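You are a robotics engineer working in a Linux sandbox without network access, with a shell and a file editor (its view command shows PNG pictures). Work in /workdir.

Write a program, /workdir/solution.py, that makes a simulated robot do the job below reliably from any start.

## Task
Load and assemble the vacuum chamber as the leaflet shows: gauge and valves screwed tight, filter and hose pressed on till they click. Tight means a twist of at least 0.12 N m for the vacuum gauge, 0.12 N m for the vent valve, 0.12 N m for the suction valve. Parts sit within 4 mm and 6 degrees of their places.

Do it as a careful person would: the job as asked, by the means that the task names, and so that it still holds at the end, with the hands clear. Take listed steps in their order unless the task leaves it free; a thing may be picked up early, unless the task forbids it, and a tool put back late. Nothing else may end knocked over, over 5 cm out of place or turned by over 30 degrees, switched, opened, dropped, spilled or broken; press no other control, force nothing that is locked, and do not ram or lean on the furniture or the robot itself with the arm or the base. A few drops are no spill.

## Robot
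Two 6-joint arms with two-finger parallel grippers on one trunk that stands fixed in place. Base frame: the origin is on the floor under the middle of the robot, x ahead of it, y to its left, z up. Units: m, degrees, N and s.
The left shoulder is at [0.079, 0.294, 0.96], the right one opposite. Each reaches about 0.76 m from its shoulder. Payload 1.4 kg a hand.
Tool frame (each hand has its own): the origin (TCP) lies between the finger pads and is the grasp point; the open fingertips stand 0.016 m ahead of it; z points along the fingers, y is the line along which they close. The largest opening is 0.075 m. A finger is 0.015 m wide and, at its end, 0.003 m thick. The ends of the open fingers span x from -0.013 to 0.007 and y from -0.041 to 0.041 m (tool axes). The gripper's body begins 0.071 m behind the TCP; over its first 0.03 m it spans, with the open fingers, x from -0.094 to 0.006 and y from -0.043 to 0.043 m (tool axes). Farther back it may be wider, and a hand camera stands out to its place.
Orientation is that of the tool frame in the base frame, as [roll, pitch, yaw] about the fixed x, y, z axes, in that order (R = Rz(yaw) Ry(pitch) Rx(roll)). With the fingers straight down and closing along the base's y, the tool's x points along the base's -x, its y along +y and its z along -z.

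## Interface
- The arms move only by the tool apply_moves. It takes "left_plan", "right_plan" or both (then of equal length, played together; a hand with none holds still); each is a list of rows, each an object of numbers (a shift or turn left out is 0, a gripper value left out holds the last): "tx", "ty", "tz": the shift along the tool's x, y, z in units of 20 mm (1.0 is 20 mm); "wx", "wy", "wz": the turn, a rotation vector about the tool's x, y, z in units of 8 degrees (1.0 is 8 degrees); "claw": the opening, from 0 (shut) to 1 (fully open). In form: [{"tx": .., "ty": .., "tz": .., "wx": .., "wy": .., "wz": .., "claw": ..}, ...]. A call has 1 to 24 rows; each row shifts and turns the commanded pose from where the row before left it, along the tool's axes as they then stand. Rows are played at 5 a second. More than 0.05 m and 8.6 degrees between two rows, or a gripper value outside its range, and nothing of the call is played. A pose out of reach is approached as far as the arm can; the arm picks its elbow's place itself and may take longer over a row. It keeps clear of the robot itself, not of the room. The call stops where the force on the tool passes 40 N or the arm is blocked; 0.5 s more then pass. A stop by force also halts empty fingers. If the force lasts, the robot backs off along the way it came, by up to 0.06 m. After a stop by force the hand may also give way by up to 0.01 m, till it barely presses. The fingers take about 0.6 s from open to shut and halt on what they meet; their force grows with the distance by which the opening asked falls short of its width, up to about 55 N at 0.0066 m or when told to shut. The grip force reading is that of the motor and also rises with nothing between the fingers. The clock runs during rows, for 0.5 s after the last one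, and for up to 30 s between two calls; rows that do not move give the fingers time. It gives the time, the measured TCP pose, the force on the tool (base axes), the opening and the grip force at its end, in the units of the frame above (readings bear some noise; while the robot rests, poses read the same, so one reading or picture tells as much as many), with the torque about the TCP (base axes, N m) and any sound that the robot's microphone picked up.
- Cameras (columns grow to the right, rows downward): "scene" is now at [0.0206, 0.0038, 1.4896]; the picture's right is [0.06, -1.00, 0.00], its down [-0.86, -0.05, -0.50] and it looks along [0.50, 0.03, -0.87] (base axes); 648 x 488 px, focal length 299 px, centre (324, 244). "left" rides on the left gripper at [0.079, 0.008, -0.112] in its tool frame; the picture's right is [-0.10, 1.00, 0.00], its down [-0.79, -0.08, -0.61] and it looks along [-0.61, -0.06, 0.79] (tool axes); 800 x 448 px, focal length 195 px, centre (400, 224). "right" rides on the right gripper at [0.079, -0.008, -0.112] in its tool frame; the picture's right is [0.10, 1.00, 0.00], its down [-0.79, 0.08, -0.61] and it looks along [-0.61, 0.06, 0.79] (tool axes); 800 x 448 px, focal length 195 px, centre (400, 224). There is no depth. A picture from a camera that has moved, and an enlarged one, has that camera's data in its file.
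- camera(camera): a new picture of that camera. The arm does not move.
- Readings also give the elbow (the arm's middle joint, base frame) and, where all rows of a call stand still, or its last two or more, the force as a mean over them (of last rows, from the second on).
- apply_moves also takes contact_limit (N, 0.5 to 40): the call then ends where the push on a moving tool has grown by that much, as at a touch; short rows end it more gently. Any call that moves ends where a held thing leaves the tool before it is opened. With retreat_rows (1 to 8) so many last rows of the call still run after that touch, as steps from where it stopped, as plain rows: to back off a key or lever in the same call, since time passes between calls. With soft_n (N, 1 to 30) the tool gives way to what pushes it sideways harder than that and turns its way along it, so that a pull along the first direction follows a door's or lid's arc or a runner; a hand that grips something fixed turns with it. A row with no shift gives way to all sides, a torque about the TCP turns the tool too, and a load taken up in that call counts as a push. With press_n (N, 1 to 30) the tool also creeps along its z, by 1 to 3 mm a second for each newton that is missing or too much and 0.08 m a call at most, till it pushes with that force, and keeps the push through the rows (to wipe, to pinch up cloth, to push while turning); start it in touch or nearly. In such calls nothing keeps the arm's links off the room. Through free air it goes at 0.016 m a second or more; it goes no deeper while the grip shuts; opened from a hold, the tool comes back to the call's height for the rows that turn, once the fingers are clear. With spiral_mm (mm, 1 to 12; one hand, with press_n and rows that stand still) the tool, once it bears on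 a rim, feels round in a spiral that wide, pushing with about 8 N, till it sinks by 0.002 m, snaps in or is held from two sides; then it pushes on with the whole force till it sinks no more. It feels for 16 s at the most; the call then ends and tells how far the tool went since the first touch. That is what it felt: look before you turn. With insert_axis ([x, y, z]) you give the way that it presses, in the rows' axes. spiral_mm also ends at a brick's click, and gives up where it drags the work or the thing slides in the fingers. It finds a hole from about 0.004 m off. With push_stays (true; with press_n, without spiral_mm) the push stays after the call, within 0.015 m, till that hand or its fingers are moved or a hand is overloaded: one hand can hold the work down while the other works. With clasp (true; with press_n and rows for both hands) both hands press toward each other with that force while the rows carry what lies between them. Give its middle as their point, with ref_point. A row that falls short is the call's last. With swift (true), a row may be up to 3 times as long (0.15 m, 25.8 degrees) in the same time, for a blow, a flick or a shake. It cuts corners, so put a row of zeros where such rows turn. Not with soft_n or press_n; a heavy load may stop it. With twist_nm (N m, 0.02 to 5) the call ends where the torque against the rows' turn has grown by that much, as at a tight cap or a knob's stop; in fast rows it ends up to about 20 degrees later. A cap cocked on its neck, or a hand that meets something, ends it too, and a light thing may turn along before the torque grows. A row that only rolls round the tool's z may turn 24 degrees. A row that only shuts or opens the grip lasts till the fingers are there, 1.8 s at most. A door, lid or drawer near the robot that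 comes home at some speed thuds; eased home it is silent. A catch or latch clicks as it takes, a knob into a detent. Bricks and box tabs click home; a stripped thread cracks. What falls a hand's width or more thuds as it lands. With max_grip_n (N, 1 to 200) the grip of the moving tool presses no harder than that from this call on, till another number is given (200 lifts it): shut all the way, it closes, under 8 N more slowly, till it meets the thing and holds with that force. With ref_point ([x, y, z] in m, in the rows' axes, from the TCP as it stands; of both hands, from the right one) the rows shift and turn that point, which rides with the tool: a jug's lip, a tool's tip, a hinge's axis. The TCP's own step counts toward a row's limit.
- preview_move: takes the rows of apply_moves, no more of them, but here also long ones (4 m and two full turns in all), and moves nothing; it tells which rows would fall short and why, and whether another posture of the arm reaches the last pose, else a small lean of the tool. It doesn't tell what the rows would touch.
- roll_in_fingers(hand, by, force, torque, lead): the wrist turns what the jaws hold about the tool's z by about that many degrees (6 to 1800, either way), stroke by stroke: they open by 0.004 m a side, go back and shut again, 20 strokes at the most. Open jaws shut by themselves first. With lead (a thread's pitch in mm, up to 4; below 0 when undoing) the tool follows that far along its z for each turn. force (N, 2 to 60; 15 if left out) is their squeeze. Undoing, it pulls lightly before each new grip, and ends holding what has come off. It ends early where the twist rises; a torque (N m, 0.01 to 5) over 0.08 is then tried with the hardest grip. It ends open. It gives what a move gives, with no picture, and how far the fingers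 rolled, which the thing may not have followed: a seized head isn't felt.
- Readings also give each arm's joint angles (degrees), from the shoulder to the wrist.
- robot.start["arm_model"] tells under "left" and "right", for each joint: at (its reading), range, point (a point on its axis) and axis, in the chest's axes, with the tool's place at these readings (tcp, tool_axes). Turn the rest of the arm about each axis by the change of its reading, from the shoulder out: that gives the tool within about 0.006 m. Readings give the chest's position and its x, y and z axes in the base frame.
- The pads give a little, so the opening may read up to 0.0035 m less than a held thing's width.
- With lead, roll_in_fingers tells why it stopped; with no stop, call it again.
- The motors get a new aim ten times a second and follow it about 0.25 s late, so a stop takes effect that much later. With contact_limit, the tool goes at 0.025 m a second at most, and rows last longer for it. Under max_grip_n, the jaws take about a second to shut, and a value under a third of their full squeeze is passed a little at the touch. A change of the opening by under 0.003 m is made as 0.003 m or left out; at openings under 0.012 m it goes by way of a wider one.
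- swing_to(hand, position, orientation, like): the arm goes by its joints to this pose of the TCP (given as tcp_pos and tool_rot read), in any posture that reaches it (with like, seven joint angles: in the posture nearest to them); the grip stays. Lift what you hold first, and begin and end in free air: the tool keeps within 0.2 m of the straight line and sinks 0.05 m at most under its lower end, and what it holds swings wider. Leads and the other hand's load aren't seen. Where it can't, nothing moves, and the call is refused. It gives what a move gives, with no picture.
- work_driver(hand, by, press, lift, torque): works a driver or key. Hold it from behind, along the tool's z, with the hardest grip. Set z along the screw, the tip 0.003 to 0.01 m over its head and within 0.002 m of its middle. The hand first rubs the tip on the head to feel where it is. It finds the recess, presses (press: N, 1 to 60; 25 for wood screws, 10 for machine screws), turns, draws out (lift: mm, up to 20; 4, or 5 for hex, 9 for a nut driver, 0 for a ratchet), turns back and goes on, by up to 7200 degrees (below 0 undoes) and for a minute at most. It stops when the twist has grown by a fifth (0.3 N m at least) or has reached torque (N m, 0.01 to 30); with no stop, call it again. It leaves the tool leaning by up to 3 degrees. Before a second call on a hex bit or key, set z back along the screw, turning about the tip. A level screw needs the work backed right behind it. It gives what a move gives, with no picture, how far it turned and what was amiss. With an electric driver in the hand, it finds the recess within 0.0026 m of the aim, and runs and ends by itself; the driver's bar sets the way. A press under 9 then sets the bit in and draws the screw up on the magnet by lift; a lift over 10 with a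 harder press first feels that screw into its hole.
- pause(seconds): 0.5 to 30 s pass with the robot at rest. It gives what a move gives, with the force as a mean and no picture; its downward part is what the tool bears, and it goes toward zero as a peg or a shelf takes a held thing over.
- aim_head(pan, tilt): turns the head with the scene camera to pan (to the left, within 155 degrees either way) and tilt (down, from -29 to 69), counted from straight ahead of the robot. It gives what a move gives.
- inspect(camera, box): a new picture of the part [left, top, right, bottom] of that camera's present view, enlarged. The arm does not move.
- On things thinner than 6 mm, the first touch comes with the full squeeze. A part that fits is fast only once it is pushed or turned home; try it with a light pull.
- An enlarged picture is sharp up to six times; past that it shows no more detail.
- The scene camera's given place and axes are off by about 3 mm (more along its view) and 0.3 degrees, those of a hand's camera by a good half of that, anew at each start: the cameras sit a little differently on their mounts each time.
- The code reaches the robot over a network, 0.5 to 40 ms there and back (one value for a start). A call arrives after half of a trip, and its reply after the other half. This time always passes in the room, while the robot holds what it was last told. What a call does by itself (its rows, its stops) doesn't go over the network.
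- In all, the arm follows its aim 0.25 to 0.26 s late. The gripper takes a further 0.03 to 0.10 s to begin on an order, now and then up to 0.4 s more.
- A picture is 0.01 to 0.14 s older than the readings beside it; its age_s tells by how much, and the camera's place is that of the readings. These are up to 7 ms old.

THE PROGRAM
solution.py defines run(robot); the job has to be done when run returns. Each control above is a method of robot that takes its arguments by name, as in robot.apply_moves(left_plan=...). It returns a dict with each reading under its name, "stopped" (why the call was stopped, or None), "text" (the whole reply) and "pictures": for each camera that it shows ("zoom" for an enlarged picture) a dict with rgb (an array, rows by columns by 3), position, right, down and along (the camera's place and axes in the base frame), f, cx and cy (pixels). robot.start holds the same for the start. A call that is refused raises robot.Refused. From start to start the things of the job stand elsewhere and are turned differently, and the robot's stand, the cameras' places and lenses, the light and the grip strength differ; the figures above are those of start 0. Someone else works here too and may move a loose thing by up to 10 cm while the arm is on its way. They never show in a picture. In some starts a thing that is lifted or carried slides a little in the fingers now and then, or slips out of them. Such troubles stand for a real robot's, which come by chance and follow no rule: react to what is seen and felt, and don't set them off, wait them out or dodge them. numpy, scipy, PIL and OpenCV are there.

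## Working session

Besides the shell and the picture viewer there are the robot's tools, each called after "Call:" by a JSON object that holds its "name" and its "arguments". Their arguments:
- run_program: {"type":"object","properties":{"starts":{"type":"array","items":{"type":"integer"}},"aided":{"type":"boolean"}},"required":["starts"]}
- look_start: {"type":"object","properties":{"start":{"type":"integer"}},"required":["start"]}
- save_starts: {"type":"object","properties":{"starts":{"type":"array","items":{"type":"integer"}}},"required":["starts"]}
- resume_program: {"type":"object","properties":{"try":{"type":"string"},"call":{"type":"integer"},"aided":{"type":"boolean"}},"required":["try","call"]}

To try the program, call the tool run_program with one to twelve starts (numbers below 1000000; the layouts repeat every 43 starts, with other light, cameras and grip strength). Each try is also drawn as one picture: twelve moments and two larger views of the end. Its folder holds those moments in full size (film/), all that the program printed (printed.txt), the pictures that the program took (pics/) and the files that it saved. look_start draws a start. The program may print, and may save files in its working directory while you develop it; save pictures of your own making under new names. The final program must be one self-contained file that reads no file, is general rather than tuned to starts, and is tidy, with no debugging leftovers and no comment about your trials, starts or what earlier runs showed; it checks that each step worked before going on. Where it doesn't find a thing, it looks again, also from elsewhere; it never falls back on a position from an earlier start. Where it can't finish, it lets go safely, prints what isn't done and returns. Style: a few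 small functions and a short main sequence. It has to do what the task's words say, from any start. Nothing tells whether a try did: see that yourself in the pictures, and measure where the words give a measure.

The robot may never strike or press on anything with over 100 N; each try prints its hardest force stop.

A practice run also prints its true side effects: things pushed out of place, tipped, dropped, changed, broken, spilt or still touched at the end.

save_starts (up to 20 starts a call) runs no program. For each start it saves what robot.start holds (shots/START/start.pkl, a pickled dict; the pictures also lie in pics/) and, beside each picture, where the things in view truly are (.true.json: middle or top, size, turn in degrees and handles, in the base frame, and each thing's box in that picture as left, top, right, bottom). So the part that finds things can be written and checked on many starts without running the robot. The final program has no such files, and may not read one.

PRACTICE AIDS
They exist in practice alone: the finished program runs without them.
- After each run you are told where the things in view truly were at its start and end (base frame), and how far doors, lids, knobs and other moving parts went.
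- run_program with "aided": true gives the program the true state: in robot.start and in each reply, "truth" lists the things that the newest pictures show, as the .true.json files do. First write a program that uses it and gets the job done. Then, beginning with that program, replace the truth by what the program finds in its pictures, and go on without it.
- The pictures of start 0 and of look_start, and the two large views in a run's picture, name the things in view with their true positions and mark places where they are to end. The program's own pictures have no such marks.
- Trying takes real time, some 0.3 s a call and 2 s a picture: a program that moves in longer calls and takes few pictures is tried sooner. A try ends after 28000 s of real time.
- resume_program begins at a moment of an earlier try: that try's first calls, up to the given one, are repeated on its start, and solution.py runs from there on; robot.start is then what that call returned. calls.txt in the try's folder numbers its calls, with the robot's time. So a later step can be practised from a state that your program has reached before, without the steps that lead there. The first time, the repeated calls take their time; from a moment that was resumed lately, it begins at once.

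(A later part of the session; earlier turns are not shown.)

```bash
cd /workdir && cat src/a_base.py src/d_fit.py src/e_parts.py
```

```text
"""Loads and assembles the vacuum chamber as its leaflet shows."""
import math
import re
from contextlib import suppress
from copy import copy
from functools import lru_cache
from itertools import accumulate, product, takewhile

import cv2
import numpy as np
from scipy import ndimage
from scipy.optimize import least_squares
from scipy.spatial import ConvexHull, Delaunay, KDTree
from scipy.spatial.transform import Rotation

UP = np.array([0.0, 0.0, 1.0])
SIDE = {'left': 1.0, 'right': -1.0}


class Trouble(Exception):
    """A step did not work."""


class OutOfReach(Trouble):
    """No hand can take a part as it lies."""


# ---------------------------------------------------------------- geometry

def unit(v):
    v = np.asarray(v, float)
    return v / (np.linalg.norm(v, axis=-1, keepdims=True) + 1e-12)


def length(v):
    return math.hypot(*v)


def flat(v):
    return np.array([v[0], v[1], 0.0])


def heading(degrees):
    return np.array([np.cos(np.radians(degrees)), np.sin(np.radians(degrees)), 0.0])


def bearing(v):
    return float(np.degrees(np.arctan2(v[1], v[0])))


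def wrap(degrees, period=360.0):
    return (degrees + period / 2) % period - period / 2


def angle(a, b):
    return float(np.degrees(np.arccos(np.clip(unit(a) @ unit(b), -1, 1))))


def rot(vector):
    return cv2.Rodrigues(np.array(vector, float))[0]


def turn(axis, degrees):
    return rot(np.multiply(axis, np.radians(degrees) / math.hypot(*axis)))


def rotvec(R):
    return Rotation.from_matrix(R).as_rotvec()


def align(a, b):
    """The shortest turn that takes direction a to direction b."""
    axis = np.cross(unit(a), unit(b))
    return turn(axis if length(axis) > 1e-9 else np.cross(a, [0.6, 0.8, 0.1]), angle(a, b))


def frame(R=None, p=(0, 0, 0)):
    T = np.eye(4)
    T[:3, :3] = np.eye(3) if R is None else R
    T[:3, 3] = p
    return T


def inv(T):
    return frame(T[:3, :3].T, -T[:3, :3].T @ T[:3, 3])


def carry(T, points):
    return np.asarray(points) @ T[:3, :3].T + T[:3, 3]


def shifted(T, by):
    return frame(T[:3, :3], T[:3, 3] + by)


def spun(T, degrees):
    """The pose T turned about its own z."""
    return T @ frame(turn(UP, degrees))


def yawed(T, degrees):
    """The pose T turned about the vertical through it."""
    return frame(turn(UP, degrees) @ T[:3, :3], T[:3, 3])


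def at(x, y, z=0.0):
    return frame(p=np.array([x, y, z]) / 1000)


def blend(A, B, t):
    return frame(A[:3, :3] @ rot(t * rotvec(A[:3, :3].T @ B[:3, :3])), A[:3, 3] + t * (B[:3, 3] - A[:3, 3]))


def gap(A, B):
    """Distance (m) and angle (degrees) between two poses."""
    return length(A[:3, 3] - B[:3, 3]), np.degrees(length(rotvec(A[:3, :3].T @ B[:3, :3])))


def between(poses, metres, degrees):
    """These poses, with so many put in that no step is longer than given."""
    filled = poses[:1]
    for a, b in zip(poses, poses[1:]):
        n = max(1, int(np.ceil((np.array(gap(a, b)) / (metres, degrees)).max())))
        filled += [blend(a, b, k / n) for k in range(1, n + 1)]
    return filled


def tool_down(p, yaw=0.0, pitch=0.0):
    """Fingers down; at yaw 0 the hand camera is toward the robot, and pitch lowers it."""
    return frame(turn(UP, yaw) @ turn([0, 1, 0], 180 - pitch), p)


# ---------------------------------------------------------------- kinematics

JOINT_AXES = np.array([[0, 0, 1], [0, 1, 0], [0, 1, 0], [0, 1, 0], [-1, 0, 0], [0, 0, -1]], float)
JOINT_POINTS = np.array([[0, 0, -0.0409], [0.02, 0, 0], [0.02, 0, 0.264], [0.265, 0, 0.324],
                         [0.265, 0, 0.25], [0.265, 0, 0.2147]])
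JOINT_ZERO = np.array([0, 0, 90, 90, 90, 0.0])
JOINT_RANGE = np.array([[-148, 148], [-88, 118], [24, 175], [-88, 88], [2, 178], [-118, 118.0]])
TWISTS = np.array([np.r_[np.c_[np.cross(np.eye(3), axis), np.cross(point, axis)], np.zeros((1, 4))] for axis, point in zip(JOINT_AXES, JOINT_POINTS)])
TOOL_AT_ZERO = tool_down([0.221, 0, 0.0837])
WRIST_IN_TOOL = np.array([-0.044, 0.0, -0.1663])


def shoulder(hand):
    return np.array([0.06, 0.3 * SIDE[hand], 0.96])


def mirrored(hand, q):
    """Joint angles as the right arm counts them."""
    return np.array([-q[0], q[1], q[2], q[3], 180 - q[4], -q[5]]) if hand == 'left' else np.array(q, float)


def chain(hand, q):
    """Tool pose, joint points and joint axes at the angles q (counted as for the right arm)."""
    angles = np.radians(q - JOINT_ZERO)[:, None, None]
    steps = np.eye(4) + np.sin(angles) * TWISTS + (1 - np.cos(angles)) * (TWISTS @ TWISTS)
    links = np.array(list(accumulate(steps, np.matmul, initial=frame(p=shoulder(hand)))))[1:]
    points, axes = (np.einsum('kij,kj->ki', links[:, :3, :3], x) for x in (JOINT_POINTS, JOINT_AXES))
    return links[-1] @ TOOL_AT_ZERO, points + links[:, :3, 3], axes


def leverage(hand, q, point=(0, 0, 0)):
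    """The torque on each joint of a newton of weight at this point of the tool."""
    T, points, axes = chain(hand, q)
    levers = carry(T, point) - points
    return levers[:, 0] * axes[:, 1] - levers[:, 1] * axes[:, 0]


def solve_arm(hand, T):
    """Joint angles for a tool pose, or None if it is too far."""
    wrist = carry(T, WRIST_IN_TOOL) - shoulder(hand)
    swing = bearing(wrist)
    R = turn(UP, -swing) @ T[:3, :3]
    z = R[:, 2]
    pitch = np.arctan2(-z[0], -z[2])
    side = -np.degrees(np.arcsin(np.clip(z[1], -1, 1)))
    rest = (turn([0, 1, 0], np.degrees(pitch)) @ turn([-1, 0, 0], side)).T @ R @ turn([0, 1, 0], 180)
    x, h = np.hypot(*wrist[:2]) - 0.02 + 0.074 * np.sin(pitch), wrist[2] + 0.074 * np.cos(pitch)
    upper, fore, reach = 0.264, np.hypot(0.245, 0.06), np.hypot(x, h)
    if not abs(upper - fore) + 0.01 < reach < upper + fore - 0.002:
        return None
    lift = np.degrees(np.arctan2(x, h) - np.arccos((upper ** 2 + reach ** 2 - fore ** 2) / (2 * upper * reach)))
    elbow = np.degrees(np.arccos((reach ** 2 - upper ** 2 - fore ** 2) / (2 * upper * fore)) + np.arctan2(0.06, 0.245))
    return np.array([swing, lift, elbow, np.degrees(pitch) - lift - elbow + 180, 90 + side, -bearing(rest[:, 0])])


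def joint_room(q):
    """Degrees that the tightest joint has left; the wrist bends less far when the elbow is stretched."""
    return -99.0 if q is None else float(min(np.minimum(q - JOINT_RANGE[:, 0], JOINT_RANGE[:, 1] - q).min(), 77 + q[2] / 8 - q[3]))
# ---------------------------------------------------------------- pictures, and fitting shapes to them

class Picture:
    def __init__(self, rgb, f, centre, camera):
        self.rgb, self.f, self.centre, self.camera = rgb, f, centre, camera
        self.size, self.half = np.array(rgb.shape[1::-1]), None
        self.maps = cv2.transform(np.float32(rgb), np.array([[1 / 3, 1 / 3, 1 / 3], [1, -1, 0], [0.5, 0.5, -1]]))
        cv2.GaussianBlur(self.maps, (0, 0), 0.7, dst=self.maps)
        level = self.maps[..., :1] + np.float32(4 + 0.1 * np.median(rgb[::8, ::8, 1]))
        self.maps /= level
        np.log(level, out=self.maps[..., :1])
        self.cast = np.median(self.maps[::8, ::8], (0, 1)) * np.float32([0, 1, 1])

    @classmethod
    def of(cls, data):
        axes = Rotation.from_matrix(np.c_[data['right'], data['down'], data['along']]).as_matrix()
        return cls(data['rgb'], data['f'], np.array([data['cx'], data['cy']]) - 0.5, Body(frame(axes, data['position'])))

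    def scale(self, point):
        """Pixels for each metre at this point."""
        return self.f / max(carry(inv(self.camera.T), point)[2], 0.02)

    def reduced(self, point, scale):
        """This picture, halved till it has no more than that scale at the point."""
        if self.scale(point) <= scale or self.size.min() < 60:
            return self
        if self.half is None:
            w, h = self.size // 2
            small = cv2.resize(np.float32(self.rgb[:2 * h, :2 * w]), (w, h), interpolation=cv2.INTER_AREA)
            self.half = Picture(small, self.f / 2, (self.centre - 0.5) / 2, self.camera)
        self.half.camera = self.camera
        return self.half.reduced(point, scale)

    def project(self, points):
        local = carry(inv(self.camera.T), points)
        return self.centre + self.f * local[..., :2] / np.maximum(local[..., 2:], 1e-3)

    def rays(self, pixels):
        pixels = np.asarray(pixels, float)
        return unit(np.concatenate([(pixels - self.centre) / self.f, np.ones_like(pixels[..., :1])], -1) @ self.camera.T[:3, :3].T)

    def on_level(self, pixels, z):
        rays = self.rays(pixels)
        return self.camera.p + rays * (z - self.camera.p[2]) / np.minimum(rays[..., 2:], -1e-3)

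    def inside(self, pixels, border=3):
        return ((pixels > border) & (pixels < self.size - 1 - border)).all(-1)

    def sample(self, pixels):
        return cv2.remap(self.maps, np.float32(pixels), None, cv2.INTER_LINEAR, borderMode=cv2.BORDER_REPLICATE)

    def box_around(self, points):
        """The part of this picture, a sixth of it at least, that shows these points."""
        pixels = np.clip(self.project(points), 0, self.size)
        half = self.size * np.clip((np.ptp(pixels, axis=0) / self.size).max() * 1.25, 1 / 6, 1) / 2
        middle = np.clip((pixels.min(0) + pixels.max(0)) / 2, half, self.size - half)
        return [int(round(x)) for x in (*(middle - half), *(middle + half))]


def crests(response):
    """How clear an edge each place of a response is (0 to 1), apart from its two ends."""
    mid = response[:, 1:-1]
    return mid ** 2 / (mid ** 2 + 0.12 ** 2) * (mid >= response[:, :-2]) * (mid > response[:, 2:])


class Outline:
    """The edges of a body that a picture should show, and the change of colour across each."""

    def __init__(self, picture, body, blockers=()):
        self.picture, self.body = picture, body
        eye, scale = picture.camera.p, picture.scale(body.middle)
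        self.spacing = max(body.radius / 22, 2.5 / scale)
        self.local = np.vstack([e for solid in body.solids for e in solid.edges(carry(inv(body.T), eye), self.spacing)])
        self.keep(picture.inside(self.pixels()))
        for other, shrink in [(body, 0.0002 + body.radius / 400)] + [(b, -0.001) for b in blockers if b is not body]:
            sight = self.points() - eye
            self.keep(other.hit(eye, unit(sight), shrink)[0] > np.linalg.norm(sight, axis=1))
        aside = self.normals() * (0.0004 + body.radius / 300) * scale
        (near, behind, a), (far, ahead, b) = [body.hit(eye, picture.rays(self.pixels() + s * aside)) for s in (-1, 1)]
        real = (np.abs(ahead - behind).sum(1) > 0) | ((a * b).sum(1) < 0.8) | (np.abs(near - far) > 0.006)
        self.keep(real)
        self.contrast = (ahead - behind)[real]
        self.weight = np.where(self.contrast.any(1) | (np.maximum(near, far)[real] > 8), 1.0, 0.5)

    def keep(self, mask):
        self.local = self.local[mask]

    def points(self):
        return carry(self.body.T, self.local[:, :3])

    def pixels(self):
        return self.picture.project(self.points())

    def normals(self):
        along = unit(self.picture.project(carry(self.body.T, self.local[:, :3] + 1e-4 * self.local[:, 3:])) - self.pixels())
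        return along[:, ::-1] * [1, -1]

    def response(self, reach):
        """How much each place across each edge, up to reach pixels away, looks like that edge."""
        normals, steps = self.normals(), np.arange(-reach - 1, reach + 2)
        strip = self.pixels()[:, None] + normals[:, None] * steps[:, None]
        along = (normals[:, ::-1] * [1, -1])[:, None]
        colours = sum(self.picture.sample(strip + k * along) for k in (-1.5, 0, 1.5)) / 3
        change = colours[:, 2:] - colours[:, :-2]
        size = np.linalg.norm(change, axis=2)
        wanted = np.maximum((change * unit(self.contrast)[:, None]).sum(2), 0)
        return np.where(self.contrast.any(1)[:, None], 0.2 * size + 0.8 * wanted, 0.7 * size)

    def offsets(self, reach):
        """Pixels from each edge point to the edge that is seen, and how clear that edge is."""
        response = self.response(reach + 1)
        mid, before, after = response[:, 1:-1], response[:, :-2], response[:, 2:]
        steps, clear = np.arange(-reach, reach + 1), crests(response)
        best = np.arange(len(mid)), (clear * mid ** 0.3 * np.exp(-(steps / reach) ** 2)).argmax(1)
        bend = np.minimum(before[best] + after[best] - 2 * mid[best], -1e-6)
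        return steps[best[1]] + np.clip((before[best] - after[best]) / (2 * bend), -0.5, 0.5), clear[best]

    def slopes(self):
        """Pixels across the edge for each metre that its point moves."""
        camera = self.picture.camera
        local, normals = carry(inv(camera.T), self.points()), self.normals()
        slope = np.c_[normals, -(normals * local[:, :2]).sum(1) / local[:, 2]] * self.picture.f / local[:, 2:]
        return slope @ camera.T[:3, :3].T

    def seen(self):
        """How well each edge point is seen where it should be (0 to 1)."""
        offset, clear = self.offsets(3)
        return clear * np.exp(-(offset / 1.8) ** 2)

    def agreement(self):
        return float(np.average(self.seen(), weights=self.weight)) if len(self.local) >= 8 else 0.0

    def evidence(self):
        """The length of outline, as the camera sees it, that is found; less some for what is missed."""
        sight = unit(self.local[:, :3] - carry(inv(self.body.T), self.picture.camera.p))
        lengths = self.spacing * np.linalg.norm(np.cross(sight, self.local[:, 3:]), axis=1)
        return float(lengths * self.weight @ (self.seen() - EV[1])) if len(self.local) else 0.0


import os
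EV = list(map(float, os.environ.get('EV', '8000 0.15').split()))


def agreement(picture, body, blockers=()):
    return Outline(picture.reduced(body.middle, 3500), body, blockers).agreement()


def best_shift(picture, bodies, blockers, likely, doubt):
    """The shift, within some doubt (m) of the likely one, that lays the bodies' outlines best on edges; and the share that is missed."""
    shifts = np.mgrid[-9:9.1:0.75, -9:9.1:0.75, -7.5:7.6:1.5].reshape(3, -1).T / 1000 @ align(UP, picture.camera.p - bodies[0].middle).T
    score, total = np.zeros(len(shifts)), 0
    for body in bodies:
        outline = Outline(picture.reduced(body.middle, 3000), body, blockers)
        if len(outline.local):
            steps = np.rint(np.float32(shifts + likely) @ np.float32(outline.slopes().T)).astype(np.int32)
            reach, weight = np.abs(steps).max(), outline.weight * outline.spacing / 0.005
            clear = ndimage.gaussian_filter1d(crests(outline.response(reach + 1)), 1.2) * 3
            score, total = score + clear[np.arange(len(clear)), steps + reach] @ weight, total + weight.sum()
    best = np.argmax(score / (total + 60) - (shifts ** 2).sum(1) / (8 * doubt) ** 2)
    return likely + shifts[best], (total - score[best]) / (total + 30)


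def fit(picture, body, doubt, blockers, reaches, seen=None):
    """Moves a body till its outline lies on edges, sought within each reach (mm) in turn; or moves the camera, by the bodies that are seen."""
    moved = np.zeros(6)
    for millimetres in reaches:
        outlines = [Outline(picture.reduced(b.middle, 6500 / millimetres), b, [*blockers, *(seen or [])]) for b in seen or [body]]
        for _ in range(4):
            H, g = np.eye(6), -moved
            for o in (o for o in outlines if len(o.local)):
                reach = max(2, round(millimetres / 1000 * o.picture.scale(o.body.middle)))
                (offset, clear), slope = o.offsets(reach), o.slopes() * (-1 if seen else 1)
                J = np.c_[np.cross(o.points() - body.middle, slope), slope] @ doubt
                w = o.weight * clear / (1 + (2.5 * offset / reach) ** 2) ** 2 / (0.4 * reach) ** 2 * min(1, 60 / len(offset))
                H, g = H + J.T @ (J * w[:, None]), g + J.T @ (w * offset)
            step = np.linalg.solve(H, g)
            moved += step
            body.nudge(doubt @ step)
# ---------------------------------------------------------------- the parts (measures in millimetres, z up from the foot)

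TABLE = 0.74
PORTS = {'black': (0, 56, 3.6), 'blue': (-48.5, -28, 5.3), 'red': (48.5, -28, 4.3)}
STUDS = {'gauge': 'black', 'suction valve': 'blue', 'coupler': 'blue', 'vent valve': 'red', 'filter': 'red'}
SIDEWAYS = frame(turn([0, 1, 0], 90))
LEVEL = range(-30, 41, 10)
ANY_PITCH = range(-180, 180, 10)
PROPPED = (25, 45, 135, 155)


class Part(Body):
    """A thing on the bench.

    marks: patches to find it by, each (colour, height, inner radius, outer radius, how far from its middle)
    holds: where to pinch it, each (distance from the axis, height, width)
    rests: the tilts at which it may lie; spins: the turns about its axis that can be told apart
    hover: the heights over its place to which it is brought, and at which it is lined up
    spare: a piece that the fingers must keep off; base: the part that it has been mounted on
    score, sharp: how well it fitted, and how well its edges agreed with, the picture in which it was last seen (0 to 1)
    """

    def __init__(self, name, solids, marks, holds=(), squeeze=45, rests=(0,), spins=(0,), hover=(30, 8), spare=None):
        super().__init__(None, solids)
        self.name, self.marks, self.holds, self.squeeze, self.hover = name, marks, holds, squeeze, np.array(hover) / 1000
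        self.rests, self.spins, self.spare, self.base, self.origin = rests, spins, spare, None, None
        self.score, self.sharp, self.turned, self.clicked = 0, 0, 0, False
        self.level, self.colours = rests == (0,), sorted({solid.colour for solid in solids} - {'grey'})
        self.skin = np.vstack([solid.skin(0.015) for solid in solids])

    def pinched(self, pose, width):
        """Whether fingers at this pose in the part's frame would shut on the piece that has to be spared."""
        return self.spare is not None and self.spare.distance(carry(pose, gripper(round(width))[1])).min() < 0.002

    def absorb(self, fitting):
        """Makes a fitting that is fast on this part a piece of it."""
        self.shape(self.solids + [solid.moved(inv(self.T) @ fitting.T) for solid in fitting.solids])
        fitting.T, fitting.base = None, self


def valve(name, colour, nipple):
    solids = [hexagon('brass', 0, 10.6, 20), Round(colour, (10.6, 15.5), 10.3), hexagon('brass', 15.5, 41.9, 21.15, 30, 0.95), Round('grey', (41.9, 51.6), nipple),
              Round('grey', (51.6, 54), (nipple, nipple - 1.35)), box(colour, (11.6, 14.2), (-4.2, 4.2), (17.5, 37.2))]
    return Part(name, solids, [('brass', 12, 0, 11, 12)], [(0, z, 24) for z in (30, 22, 37, 8)], rests=(91, 0, 65, 115), spins=range(0, 360, 15))


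def cup(name):
    solids = [Round('grey', (1.4, 6), 18.8), Round('grey', (6, 57), (18.3, 22), (17, 20.9)), Round('grey', (57, 57.8), 23.25, 20.9),
              Round('white', (57.8, 58), 23.25, 20.9), Round('purple', (40.3, 40.4), 19.7)]
    return Part(name, solids, [('purple', 40, 0, 17, 12)], [(0, 50, 43), (0, 56, 45), (0, 61, 46), (0, 65, 46)], squeeze=10, hover=(95, 18))


def kit():
    pot = [Round('grey', (5.5, 6), 80), Round('grey', (6, 83.8), 80, 76.9), Round('grey', (83.8, 85), (80, 78.5), 76.9)]
    carrier = [Round('green', (1.5, 3.8), 75.1), Round('green', (3.8, 65.8), 7.7), Round('green', (65.8, 68), (7.7, 6))]
    carrier += [Round('green', (3.8, 13), 22, 20.2, at(x, 0)) for x in (-42.1, 42.1)]
    gasket = [Round('red', (0, 10.5), 86.6, 82), Round('red', (10.5, 14), 86.6, 73.9), Round('red', (14, 15), 86.6, (73.9, 74.7))]
    lid = [Round('grey', (6, 17), (85.8, 85.3)), Round('black', (17, 39.5), 12), Round('black', (39.5, 41), (12, 10.8))]
    for colour, (x, y, stud) in PORTS.items():
        lid += [Round(colour, (17, 20.7), 14.8, place=at(x, y)), Round('brass', (20.7, 27.8), stud, place=at(x, y))]
    gauge = [hexagon('brass', 0, 10.6, 20), hexagon('brass', 10.6, 19.2, 16.3), Round('brass', (19.2, 30.6), 6.8), Round('black', (30.6, 46.6), 24),
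             Round('black', (46.6, 48.1), (24, 22.25)), Round('white', (48.1, 48.4), 22.25)]
    air_filter = [Round('black', (0, 12.8), 8.8, bore=3.8), Round('tan', (12.8, 29.5), 8.75), Round('tan', (29.5, 33.9), (8.75, 6.1))]
    barb = at(0, 0, 21.5) @ SIDEWAYS
    coupler = [Round('grey', (0, 13.2), 11, bore=4.8), Round('blue', (13.2, 29.5), 11), Round('blue', (29.5, 32.7), (11, 9)),
               Round('brass', (10, 17), 3.8, place=barb), Round('blue', (17, 26), 3.9, place=barb)]
    holder = [box('wood', (-135, 135), (-30, 30), (0, 15))]
    pump = [Round('blue', (-74, 18), 44, place=at(0, 0, 58) @ SIDEWAYS), box('grey', (18, 70), (-38, 38), (10, 100)),
            box('black', (-62, 74), (-45, 45), (0, 10)), box('black', (-55, 50), (-7, 7), (122, 137))]
    leaflet = [box('white', (-210, 210), (0, 4), (0, 297)).moved(frame(turn([1, 0, 0], -27)))]
    return [Part('carrier', carrier, [('green', 4, 0, 70, 15)], [(0, 57, 15.4)], squeeze=55, spins=range(0, 180, 6), hover=(105, 87)),
            Part('gasket', gasket, [('red', 12, 73, 88, 12)], [(80, 10, 13)], squeeze=25, hover=(50, 16)),
            Part('pump', pump, [('blue', 70, 0, 38, 60)], spins=range(0, 360, 10)),
            Part('leaflet', leaflet, [('white', 80, 0, 80, 200)], spins=range(-130, -49, 4)), cup('first cup'), cup('second cup'),
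            Part('lid', lid, [('blue', 20, 6, 15, 70), ('red', 20, 6, 15, 70)], [(0, 29, 25)], squeeze=55, spins=range(0, 360, 6), hover=(45, 12)),
            Part('pot', pot, [('edge', 85, 76, 82, 0)], spins=(-90,)),
            Part('holder', holder, [('wood', 15, 0, 28, 130)], spins=range(0, 180, 3)),
            Part('gauge', gauge, [('white', 48, 0, 20, 14), ('brass', 15, 0, 9, 26), ('black', 20, 0, 20, 20)], [(0, 38, 48)],
                 rests=(68, 0, 180, 153), spins=range(0, 60, 15)),
            valve('suction valve', 'blue', 4.7), valve('vent valve', 'red', 3.65),
            Part('filter', air_filter, [('tan', 9, 0, 9, 10), ('black', 9, 0, 7, 16)], [(0, z, 17.6) for z in (20, 15, 25, 7)], rests=(92, 0, 65, 115),
                 hover=(37, 20)),
            Part('coupler', coupler, [('blue', 12, 0, 10, 12)], [(0, z, 22) for z in (22, 10, 6.5, 4)], rests=(90, 0), spins=range(0, 360, 15),
                 hover=(37, 20), spare=Round('blue', (10, 45), 4.5, place=barb))]
```

```bash
cd /workdir && cat src/f_arm.py src/g_plan.py
```

```text
# ---------------------------------------------------------------- the arms

FINGER = [[(6, 0, 16), (6, 3, 16), (-8, 0, 16), (-8, 3, 16), (6, 0, -40), (6, 17, -40), (-67, 0, -40), (-67, 17, -40)],
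          [(6, 0, -40), (6, 17, -40), (-67, 0, -40), (-67, 17, -40), (-96, 0, -53), (-96, 22, -53),
           (6, 0, -64), (6, 24, -64), (-96, 0, -64), (-96, 24, -64)]]
FINGERTIP = np.array([(6, 0, 16), (-8, 0, 16)]) / 1000
PALM = [box('black', (-94, 6), (-45, 45), (-101, -60)), box('black', (-78, -10), (-34, 34), (-170, -101)),
        box('black', (58, 98), (-26, 26), (-140, -96)), box('black', (-10, 70), (-18, 18), (-155, -125))]
LINK_RADIUS = 0.045
SAG = np.array([0, 0, 2.0, 4.8, 5.3, 0])
FRICTION = np.array([0.2, 0.72, 0.5, 0.35, 0.35, 0.28])
WIGGLE = np.array([1, 1, -1, 1, 1, 1])
STIFFNESS = np.array([55, 50, 50, 11, 7, 7])
HOME = np.array([0, 30, 80, 70, 90, 0.0])
ERROR_SPREAD = np.r_[0.6, 0.6, 0.6, 4, 4, 4, [0.005] * 3, np.diag(spread(0.25, 0.25, 1.5, 2))]


@lru_cache(None)
def gripper(opening):
    """Solids of the hand at this opening (mm), and points on them."""
    fingers = [Solid('black', (np.array(piece) + [0, opening / 2, 0]) * [1, side, 1] / 1000) for side in (1, -1) for piece in FINGER]
    spacings = [0.006, 0.012, 0.006, 0.012] + [0.018] * len(PALM)
    return fingers + PALM, np.vstack([solid.skin(s) for solid, s in zip(fingers + PALM, spacings)])


def sag(hand, q):
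    """Degrees by which the hand's weight bends each joint."""
    return SAG * leverage(hand, q, (-0.03, 0, -0.11))


class Arm:
    """One arm. Its poses are true ones: the readings, corrected by the errors that its camera has shown."""

    def __init__(self, robot, hand):
        self.robot, self.hand, self.load, self.held = robot, hand, None, None
        self.note(robot.start)
        self.aim, self.lag = self.read, np.zeros(6)
        self.wide = Picture.of(robot.start['pictures'][hand])
        self.mount = inv(self.read) @ self.wide.camera.T
        self.set_errors(np.zeros(15))

    def note(self, reply):
        get = lambda name: reply[f'{self.hand}_{name}']
        self.read = frame(Rotation.from_euler('xyz', get('tool_rot'), degrees=True).as_matrix(), get('tcp_pos'))
        self.q = mirrored(self.hand, np.delete(get('joint angles'), 2))
        self.width, self.reply = get('width'), reply
        if self.load and re.search('heard:.*(snap|click)', reply['text']):
            self.load.clicked = True

    def set_errors(self, errors):
        """Offsets of the six joints, a shift of the whole arm, and a twist of the camera on its mount."""
        self.errors, self.offsets = errors, errors[:6]
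        self.shift = errors[6:9] + (chain(self.hand, HOME)[0] - chain(self.hand, HOME + errors[:6])[0])[:3, 3]
        self.eye = self.mount @ frame(rot(errors[9:12]), errors[12:])

    def pose(self, q):
        return shifted(chain(self.hand, q + self.offsets + sag(self.hand, q))[0], self.shift)

    def posture(self, T):
        """The joint readings that put the tool truly at T, or None."""
        q = solve_arm(self.hand, shifted(T, -self.shift))
        return None if q is None else q - self.offsets - sag(self.hand, q)

    def corrected(self, q, read):
        return self.pose(q) @ inv(chain(self.hand, q)[0]) @ read

    @property
    def tool(self):
        return self.corrected(self.q, self.read)

    def bodies(self):
        """The hand and the links, as they block a camera's view."""
        joints = chain(self.hand, self.q)[1]
        links = [Body(frame(align(UP, b - a), a), [Round('white', (-40, 1000 * length(b - a) + 30), 1000 * LINK_RADIUS)])
                 for a, b in zip(joints[1:4], joints[2:5])]
        return [Body(self.tool, gripper(round(self.width * 1000))[0]), *links]

    def look(self, points=None):
        """A picture of the hand's camera, enlarged on these points if any are given."""
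        self.wide.camera.T = self.tool @ self.eye
        if points is None:
            picture = Picture.of(self.robot.camera(camera=self.hand)['pictures'][self.hand])
        else:
            picture = Picture.of(self.robot.inspect(camera=self.hand, box=self.wide.box_around(points))['pictures']['zoom'])
        picture.camera = Body(self.wide.camera.T)
        return picture

    def play(self, aims, opening=None, **options):
        """Takes the aim through these poses (as they are read); tells why it was stopped, if it was."""
        poses = between([self.aim, *aims], 0.045, 8.3)
        claw = {} if opening is None else {'claw': float(np.clip(opening / 0.075, 0, 1))}
        for k in range(0, len(poses) - 1, 24):
            part = poses[k:k + 25]
            moves = [inv(a) @ b for a, b in zip(part, part[1:])]
            values = [np.r_[m[:3, 3] / 0.02, np.degrees(rotvec(m[:3, :3])) / 8].round(5).tolist() for m in moves]
            rows = [dict(zip(('tx', 'ty', 'tz', 'wx', 'wy', 'wz'), v), **claw) for v in values]
            self.note(self.robot.apply_moves(**{self.hand + '_plan': rows}, **options))
            stopped = self.reply['stopped'] or ('out of reach' if 'out of reach' in self.reply['text'] else None)
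            if stopped:
                return self.recover(stopped)
            self.aim = part[-1]

    def recover(self, stopped):
        """Makes the pose at which the arm was stopped its aim."""
        position, orientation, joints = ([float(x) for x in self.reply[f'{self.hand}_{name}']] for name in ('tcp_pos', 'tool_rot', 'joint angles'))
        self.aim = self.read
        with suppress(self.robot.Refused):
            self.note(self.robot.swing_to(hand=self.hand, position=position, orientation=orientation, like=joints))
        if 'left the tool' in stopped and self.load and not self.load.clicked:
            lost, self.load = self.load, None
            raise Trouble(f'the {lost.name} has slipped out of the fingers')
        return stopped

    def aim_for(self, q, drive=0.0, press=0.0):
        """The aim that brings the joints to q against their friction, driven this way, and bears down with press (N)."""
        give = np.degrees(press * leverage(self.hand, q) / STIFFNESS)
        return chain(self.hand, np.clip(q + self.lag + drive * FRICTION + give, *JOINT_RANGE.T))[0]

    def aims_along(self, poses, press=0.0):
        postures = [self.posture(T) for T in poses]
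        if any(q is None for q in postures) or min(map(joint_room, postures)) < min(0, joint_room(postures[0])) - 2:
            raise Trouble(f'a pose is out of the {self.hand} arm\'s reach')
        steps = np.diff(postures, axis=0)
        return [self.aim_for(q, np.tanh(20 * step / (np.abs(step).max() + 1e-6)), press) for q, step in zip(postures[1:], steps)]

    def line(self, goal, step=0.015, press=0.0, **options):
        """Goes straight to the true pose goal."""
        return self.play(self.aims_along(between([self.tool, goal], step, 7), press), **options)

    def raised(self, T, height):
        """The pose T raised by that height, or by as much of it as the arm can."""
        return next((top for top in (shifted(T, share * height * UP) for share in (1, 0.8, 0.6, 0.4, 0.2)) if joint_room(self.posture(top)) > 1), T)

    def rise(self, height):
        return self.line(self.raised(self.tool, height), 0.01)

    def nudge_to(self, goal):
        """Makes good a small miss."""
        for _ in range(3):
            if gap(self.tool, goal)[0] > 0.0015:
                self.line(goal, 0.002)
                self.lag += 0.5 * (self.posture(goal) - self.posture(self.tool))

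    def creep(self, goal, tolerance=0.001, point=(0, 0, 0)):
        """Comes down onto the goal again and again, learning the joints' lag, till this point of the tool is in its place."""
        top = self.raised(goal, 0.015)
        for k in range(6):
            down = self.aims_along(between([top, goal], 0.003, 7))
            wiggle = [self.aim_for(self.posture(top), size * (-1) ** n * WIGGLE) for n, size in enumerate(np.linspace(3, 0.6, 8))]
            if self.play([self.aim_for(self.posture(top)), *wiggle, *down]):
                raise Trouble(f'the {self.hand} hand was stopped')
            miss = carry(self.tool, point) - carry(goal, point)
            if length(miss * [1, 1, 0.4]) < tolerance * (1 + 0.15 * k):
                return
            self.lag += (self.posture(goal) - self.posture(self.tool)) * (0.6 if k else 1)

    def relax(self):
        self.play([self.aim_for(self.q)])

    def grip(self, opening, squeeze=200):
        self.play([self.aim] * 2, opening, max_grip_n=squeeze)
# ---------------------------------------------------------------- the workplace, and ways through it

HOVER = 0.04
PARKED = np.array([65, 0, 100, 65, 90, 0.0])


class Bench:
    """The robot, and what it knows of its workplace."""

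    def __init__(self, robot):
        self.robot, self.hose, self.spots, self.area, self.misses = robot, Cloud([]), [], None, []
        self.arms = [Arm(robot, hand) for hand in SIDE]
        self.parts = {part.name: part for part in kit()}
        self.table = Body(frame(p=TABLE * UP), [box('grey', (150, 1000), (-900, 900), (-100, 0))])
        self.trunk = Body(np.eye(4), [box('grey', (-300, 171), (-425, 425), (850, 900)), box('black', (-100, 50), (-60, 60), (900, 1500))])

    def known(self, *without):
        return [part for part in self.parts.values() if part.T is not None and part not in without]

    def obstacles(self, *without):
        return [body for body in (self.trunk, self.table, self.hose, *self.known()) if body not in without]

    def blockers(self, *without):
        return [*self.known(*without), *(body for arm in self.arms for body in arm.bodies())]

    def chamber(self):
        """The pot and what has been put in and on it."""
        return [part for part in self.known() if part.base or part.name == 'pot']


def clearance(points, radii, obstacles, least=0.04):
    """The least gap between these balls and the obstacles, if it is under least."""
    radii = np.broadcast_to(radii, len(points))
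    for body in obstacles:
        away = points - body.middle
        near = np.einsum('ij,ij->i', away, away) < (body.radius + least + radii) ** 2
        if near.any():
            least = min(least, (body.distance(points[near]) - radii[near]).min())
    return least


def arm_balls(arm, q, T, opening):
    """Balls that stand for the forearm, the wrist and the hand; the fingertips may come nearer to things than the rest."""
    joints, points = chain(arm.hand, q)[1], gripper(round(opening * 1000))[1]
    links = np.vstack([np.linspace(joints[2], joints[3], 7), np.linspace(joints[3], joints[4], 3)])
    radii = np.interp(points[:, 2], [-0.1, -0.04, 0.01], [0.008, 0.003, -0.002])
    return np.vstack([links, carry(T, points)]), np.r_[np.full(len(links), LINK_RADIUS), radii]


def strain(arm, T, height=0.03):
    """How near the arm comes to its limits at the pose T and that high over it; infinite if it can't get there."""
    if T[2, 2] > -0.3 or T[2, 0] < -0.8 or abs(T[2, 1]) > 0.3 or joint_room(q := arm.posture(T)) < 3:
        return np.inf
    over = arm.posture(shifted(T, height * UP))
    room = min(joint_room(q), joint_room(over))
    return np.inf if room < 3 or q[2] < 31 else max(0, 1 - room / 15) + max(0, 0.7 - over[2] / 60) + (angle(T[:3, 2], -UP) / 70) ** 2 + 2 * abs(T[2, 1])


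def crowding(arm, T, opening, obstacles):
    """How near the arm comes to things at the pose T; infinite if it would touch them. A grasp that has been taken is judged mildly."""
    q = arm.posture(T)
    free = 0 if q is None else clearance(*arm_balls(arm, q, T, opening), obstacles, 0.008)
    return np.inf if free < (0.0005 if arm.load else 0.0025) else 1 - free / 0.008


class Grasp:
    """A way to hold a part: the tool's pose in the part's frame, and how wide the fingers come and go."""

    def __init__(self, arm, part, pose, width, opening, cost):
        self.arm, self.part, self.pose, self.width, self.opening, self.cost = arm, part, pose, width, opening, cost


def pinches(part):
    """Poses of the tool in the part's frame, each with the width that it pinches and a cost. Dear are those across its ends, and those that show the coupler end on."""
    level = bearing(part.T[2, :3]) if abs(part.axis[2]) < 0.98 else 0
    for spin in range(0, 360, 15):
        around = spun(np.eye(4), level + spin)
        for pitch, (k, (out, height, width)) in product(LEVEL if part.level else ANY_PITCH, enumerate(part.holds)):
            end_on = part.spare is not None and -55 < pitch < -15
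            yield around @ tool_down([0, out / 1000, height / 1000], 0, pitch), width, 0.2 * k + 0.6 * end_on
        for roll in () if part.level else (90, -90):
            yield spun(around @ tool_down(part.pivot[2] * UP, 0, 90), roll), 2000 * part.pivot[2], 0.5


def grasps(bench, part):
    """The ways to take a part as it lies, the best first; those that a hand is close to already are preferred."""
    found, obstacles = [], bench.obstacles(part)
    lowest = part.hull[:, 2].min()
    resting = shifted(part.T, UP * (TABLE - lowest if lowest < TABLE + 0.005 else 0))
    for (deep, width, worse), arm in product(pinches(part), bench.arms):
        T = resting @ deep
        effort = worse + strain(arm, T) + 0.5 * (not hovers(arm, T)) + missed_before(bench, T) if T[2, 2] < -0.55 else np.inf
        for back, extra in product((0, 4, 7, 9, 10.5, 12), (24, 13, 7)) if effort < np.inf else ():
            pose, opening = deep @ at(0, 0, -back), min(width + extra, 75) / 1000
            if carry(resting @ pose, FINGERTIP)[:, 2].min() < TABLE + 0.0007 or part.pinched(pose, width):
                continue
            cost = effort + back / 10 + 8 / extra + crowding(arm, resting @ pose, opening, obstacles)
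            if cost < np.inf and clearance(*arm_balls(arm, arm.posture(T), part.T @ pose, opening), [part]) > 0.002:
                found.append(Grasp(arm, part, pose, width / 1000, opening, cost))
                break
    return sorted(found, key=lambda grasp: grasp.cost)


def snatches(bench, part, point):
    """Rough grasps that get this point, on the part or on its hose, between the fingertips; the best first."""
    found, obstacles = [], bench.obstacles(part, bench.hose)
    for yaw, pitch, roll, arm in product(range(0, 360, 10), range(-40, 51, 10), (0, 11, -11), bench.arms):
        T = tool_down(point, yaw, pitch) @ frame(turn([1, 0, 0], roll))
        T = shifted(T, T[:3, 2] * (TABLE + 0.001 + abs(roll) / 4000 - carry(T, FINGERTIP)[:, 2].min()) / T[2, 2])
        if (cost := strain(arm, T) + abs(pitch) / 60) < np.inf and crowding(arm, T, 0.032, obstacles) < np.inf:
            opening = next((o for o in (0.032, 0.042, 0.054, 0.068) if crowding(arm, T, o, [part, bench.hose]) < 0.5), None)
            if opening and (cost := cost + 40 * opening + crowding(arm, T, opening, obstacles) + missed_before(bench, T)) < np.inf:
                found.append(Grasp(arm, part, inv(part.T) @ T, opening - 0.009, opening, cost))
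    return sorted(found, key=lambda grasp: grasp.cost)[:40]


def missed_before(bench, T):
    return sum(length(T[:3, 3] - miss[:3, 3]) < 0.02 and abs(T[:3, 1] @ miss[:3, 1]) > 0.9 for miss in bench.misses)


def hovers(arm, T):
    """Whether the tool is over the pose T."""
    return gap(arm.tool, T)[1] < 16 and length(flat(arm.tool[:3, 3] - T[:3, 3])) < 0.035


def best_move(bench, options, goals):
    """The grasp and the goal (one of these poses of the part, each with a cost) that go best together, or None."""
    best, least, goals = None, np.inf, sorted(goals, key=lambda pair: pair[1])
    ups = np.reshape([goal[2, :3] for goal, _ in goals], (-1, 3))
    for grasp in options:
        obstacles, leans = bench.obstacles(grasp.part), ups @ grasp.pose[:3, :3]
        for k in np.flatnonzero((np.abs(leans[:, 1]) < 0.2) & (leans[:, 2] < -0.3)):
            goal, cost = goals[k][0], grasp.cost + goals[k][1]
            if cost < least and (cost := cost + strain(grasp.arm, goal @ grasp.pose, grasp.part.hover[0])) < least:
                cost += crowding(grasp.arm, goal @ grasp.pose, grasp.width + 0.009, obstacles)
                best, least = ((grasp, goal), cost) if cost < least else (best, least)
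    return best


def free_spots(bench, part, near):
    """Spots on the bench with room for the part, each with a cost that grows with its distance from a point. The hose stays on its side of the pot."""
    spots, divide = [], bench.parts['pot'].p[1]
    side = np.sign((bench.hose.points[:, 1] - divide).sum()) * (part.spare is not None)
    for spot in [flat(part.p) + TABLE * UP] * part.level + list(bench.spots):
        room = clearance(carry(frame(p=spot), part.skin), 0, bench.obstacles(part, bench.table), 0.06)
        if room > (0.006 if part.level else 0.03) and side * (spot[1] - divide) > -0.03 and all(length(spot - other) > 0.05 for other, _ in spots):
            spots.append((spot, 30 * (0.06 - room) + 3 * length(spot - near)))
    return spots


def stopovers(bench, part, goals):
    """Poses on the bench, each with a cost, from which a part is easier to bring to one of the goals."""
    obstacles, (_, height, width), poses = bench.obstacles(part), part.holds[0], []

    def effort(arm, point, yaw, pitch):
        T = tool_down(point, yaw, pitch)
        return min(20, (cost := strain(arm, T)) + (cost < np.inf and crowding(arm, T, (width + 15) / 1000, obstacles)))

    last = {(arm, pitch): min(effort(arm, goals[0][0][:3, 3] + height / 1000 * UP, yaw, pitch) for yaw in range(0, 360, 15))
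            for arm in bench.arms for pitch in (25, -50)}
    for spot, cost in free_spots(bench, part, goals[0][0][:3, 3]):
        standing = min(last[arm, 25] + effort(arm, spot + height / 1000 * UP, bearing(spot - shoulder(arm.hand)), 25) for arm in bench.arms)
        for spin in range(0, 360, 15):
            T = frame(turn(UP, spin), spot)
            poses.append((T, cost + standing + (min(gap(T, goal)[1] for goal, _ in goals) / 40 if len(goals) < 3 else 0)))
        for yaw in () if part.level else range(0, 360, 20):
            lying = min(last[arm, -50] + effort(arm, spot + 0.016 * UP, yaw, 40) + abs(wrap(yaw - bearing(spot - shoulder(arm.hand)))) / 90 for arm in bench.arms)
            for tilt, spin in product((part.rests[0], 105), (75, 90, 105, 255, 270, 285) if part.spare else range(0, 360, 15)):
                poses.append((lying_at(part, spot, turn(UP, yaw + 180) @ turn([0, 1, 0], tilt) @ turn(UP, spin)), cost + lying + tilt / 10))
    return poses


def lying_at(part, spot, R):
    return frame(R, flat(spot - R @ part.pivot) + (TABLE + 0.002 - (part.corners @ R[2]).min()) * UP)


def by_stopover(bench, part, options, goals):
    """The best move to a stopover; if possible to one from which a goal is reached in one more."""
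    def without(T):
        """The poses unlike T; those that only stand or lie like it are made dearer."""
        return [(other, cost + 0.4 * (abs(other[2, 2] - T[2, 2]) < 0.5)) for other, cost in poses
                if length(other[:3, 3] - T[:3, 3]) > 0.04 or other[:3, 2] @ T[:3, 2] < 0.7 or (part.level and other[:3, 0] @ T[:3, 0] < 0.9)]

    poses, first, here = stopovers(bench, part, goals), None, part.T
    poses = without(here)
    for _ in range(7):
        if (move := best_move(bench, options[:60], poses)) is None:
            break
        first, T = first or move, move[1]
        settled = T[:3, :3] if T[2, 2] > 0.9 else turn(np.cross(UP, T[:3, 2]), part.rests[0] - angle(T[:3, 2], UP)) @ T[:3, :3]
        part.T = lying_at(part, carry(T, part.pivot), settled)
        onward, part.T = best_move(bench, [grasp for grasp in grasps(bench, part) if grasp.cost < 3.3], goals), here
        if onward:
            return move
        poses = without(T)
    return first


def best_stroke(bench, part, axis):
    """The arm that takes a fitting farthest clockwise round this point in one go, its tool's first pose, and the turn."""
    obstacles, (_, height, width), best = bench.obstacles(part), part.holds[0], (0, None, [])
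    for arm, pitch in product(bench.arms, range(0, 56, 5)):
        front, run = bearing(axis - shoulder(arm.hand)), []
        for yaw in range(130, -131, -5):
            T = tool_down(axis + height / 1000 * UP, front + yaw, pitch)
            free = joint_room(q := arm.posture(T)) > 5 and q[2] > 35 and crowding(arm, T, (width + 20) / 1000, obstacles) < 0.3
            run = run + [T] if free else []
            worth = min(5 * len(run), 185) - 1.5 * pitch + 90
            if len(run) > 6 and worth > best[0]:
                best = worth, arm, run
    if not best[1]:
        raise Trouble(f'no arm can turn the {part.name}')
    _, arm, run = best
    return arm, run[max(0, len(run) - 37) // 2], min(180, 5 * len(run) - 5)


def lifted(arm, T, height, lean):
    """A posture with the tool at that height, drawn in and leaning out (by no more than lean) as far as that needs."""
    outward = unit(flat(T[:3, 3] - shoulder(arm.hand)))
    for k in range(25):
        R = turn(np.cross(outward, UP), min(2.5 * k, lean)) @ T[:3, :3]
        q = arm.posture(frame(R, flat(T[:3, 3]) + height * UP - outward * k * (0.006 if lean < 90 else 0.002)))
        if joint_room(q) > 1.5:
            return q


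def route(arm, stations, lean):
    """Postures, a row apart, on the way through these; a load leans by no more than so many degrees."""
    path = []
    for a, b in zip(stations, stations[1:]):
        distance, degrees = gap(arm.pose(a), arm.pose(b))
        n = int(max(distance / 0.036, degrees / 7.5, np.abs(b - a).max() / 7.5)) + 1
        path += list(np.linspace(a, b, n + 1)[1:])
    for k, T in enumerate(map(arm.pose, path[:-1]) if lean < 90 else ()):
        if (over := angle(axis := (T @ arm.held)[:3, 2], UP) - lean) > 0:
            path[k] = arm.posture(frame(turn(np.cross(axis, UP), over) @ T[:3, :3], T[:3, 3]))
    return path if min(map(joint_room, path)) > min(0.5, joint_room(stations[0]) - 1) else None


def way_free(arm, q, opening, obstacles):
    T = arm.pose(q)
    points, radii = arm_balls(arm, q, T, opening)
    if arm.load:
        points, radii = np.vstack([points, carry(T @ arm.held, arm.load.skin)]), np.r_[radii, np.zeros(len(arm.load.skin))]
    return clearance(points, radii, obstacles)


def travel(bench, arm, goal, opening=None):
    """Takes the tool to the goal, over whatever stands in the way."""
    start, end = arm.posture(arm.tool), arm.posture(goal)
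    if start is None or joint_room(end) < 0.5:
        raise Trouble(f'a pose is out of the {arm.hand} arm\'s reach')
    obstacles, wide = bench.obstacles(arm.load), max(arm.width, opening or 0)
    ends = [(arm.pose(q)[:3, 3], way_free(arm, q, wide, obstacles)) for q in (start, end)]
    best, shortfall = None, np.inf
    leans, top = (5, 15, 28) if arm.load and arm.load.level else [90], max(p[2] for p, _ in ends)
    for lean, ahead, rise in product(leans, (0, 0.29), (None, 0, 0.03, 0.06, 0.09, 0.12, 0.16, 0.2)):
        over = [lifted(arm, shifted(T, [max(0, ahead - T[0, 3]), 0, 0]), top + rise, lean) for T in (arm.tool, goal) if rise is not None]
        path = None if any(q is None for q in over) else route(arm, [start, *over, end], lean)
        if path:
            needs = [min(0.03, *(free + 0.25 * length(arm.pose(q)[:3, 3] - p) - 0.004 for p, free in ends)) for q in path]
            lack = max(need - way_free(arm, q, wide, obstacles) for q, need in zip(path, needs))
            best, shortfall = (path, lack) if lack < shortfall else (best, shortfall)
        if shortfall <= 0:
            break
    if shortfall > 0.02:
        raise Trouble(f'the {arm.hand} arm finds no free way')
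    arm.lag = np.zeros(6)
    stopped = arm.play([chain(arm.hand, q)[0] for q in best + best[-1:] * 2], opening)
    if stopped:
        raise Trouble(f'the {arm.hand} arm was stopped: {stopped}')


def park(bench, *arms):
    for arm in arms or bench.arms:
        goal = arm.pose(PARKED * [SIDE[arm.hand], 1, 1, 1, 1, 1])
        if gap(arm.tool, goal)[0] > 0.03:
            travel(bench, arm, goal)
```

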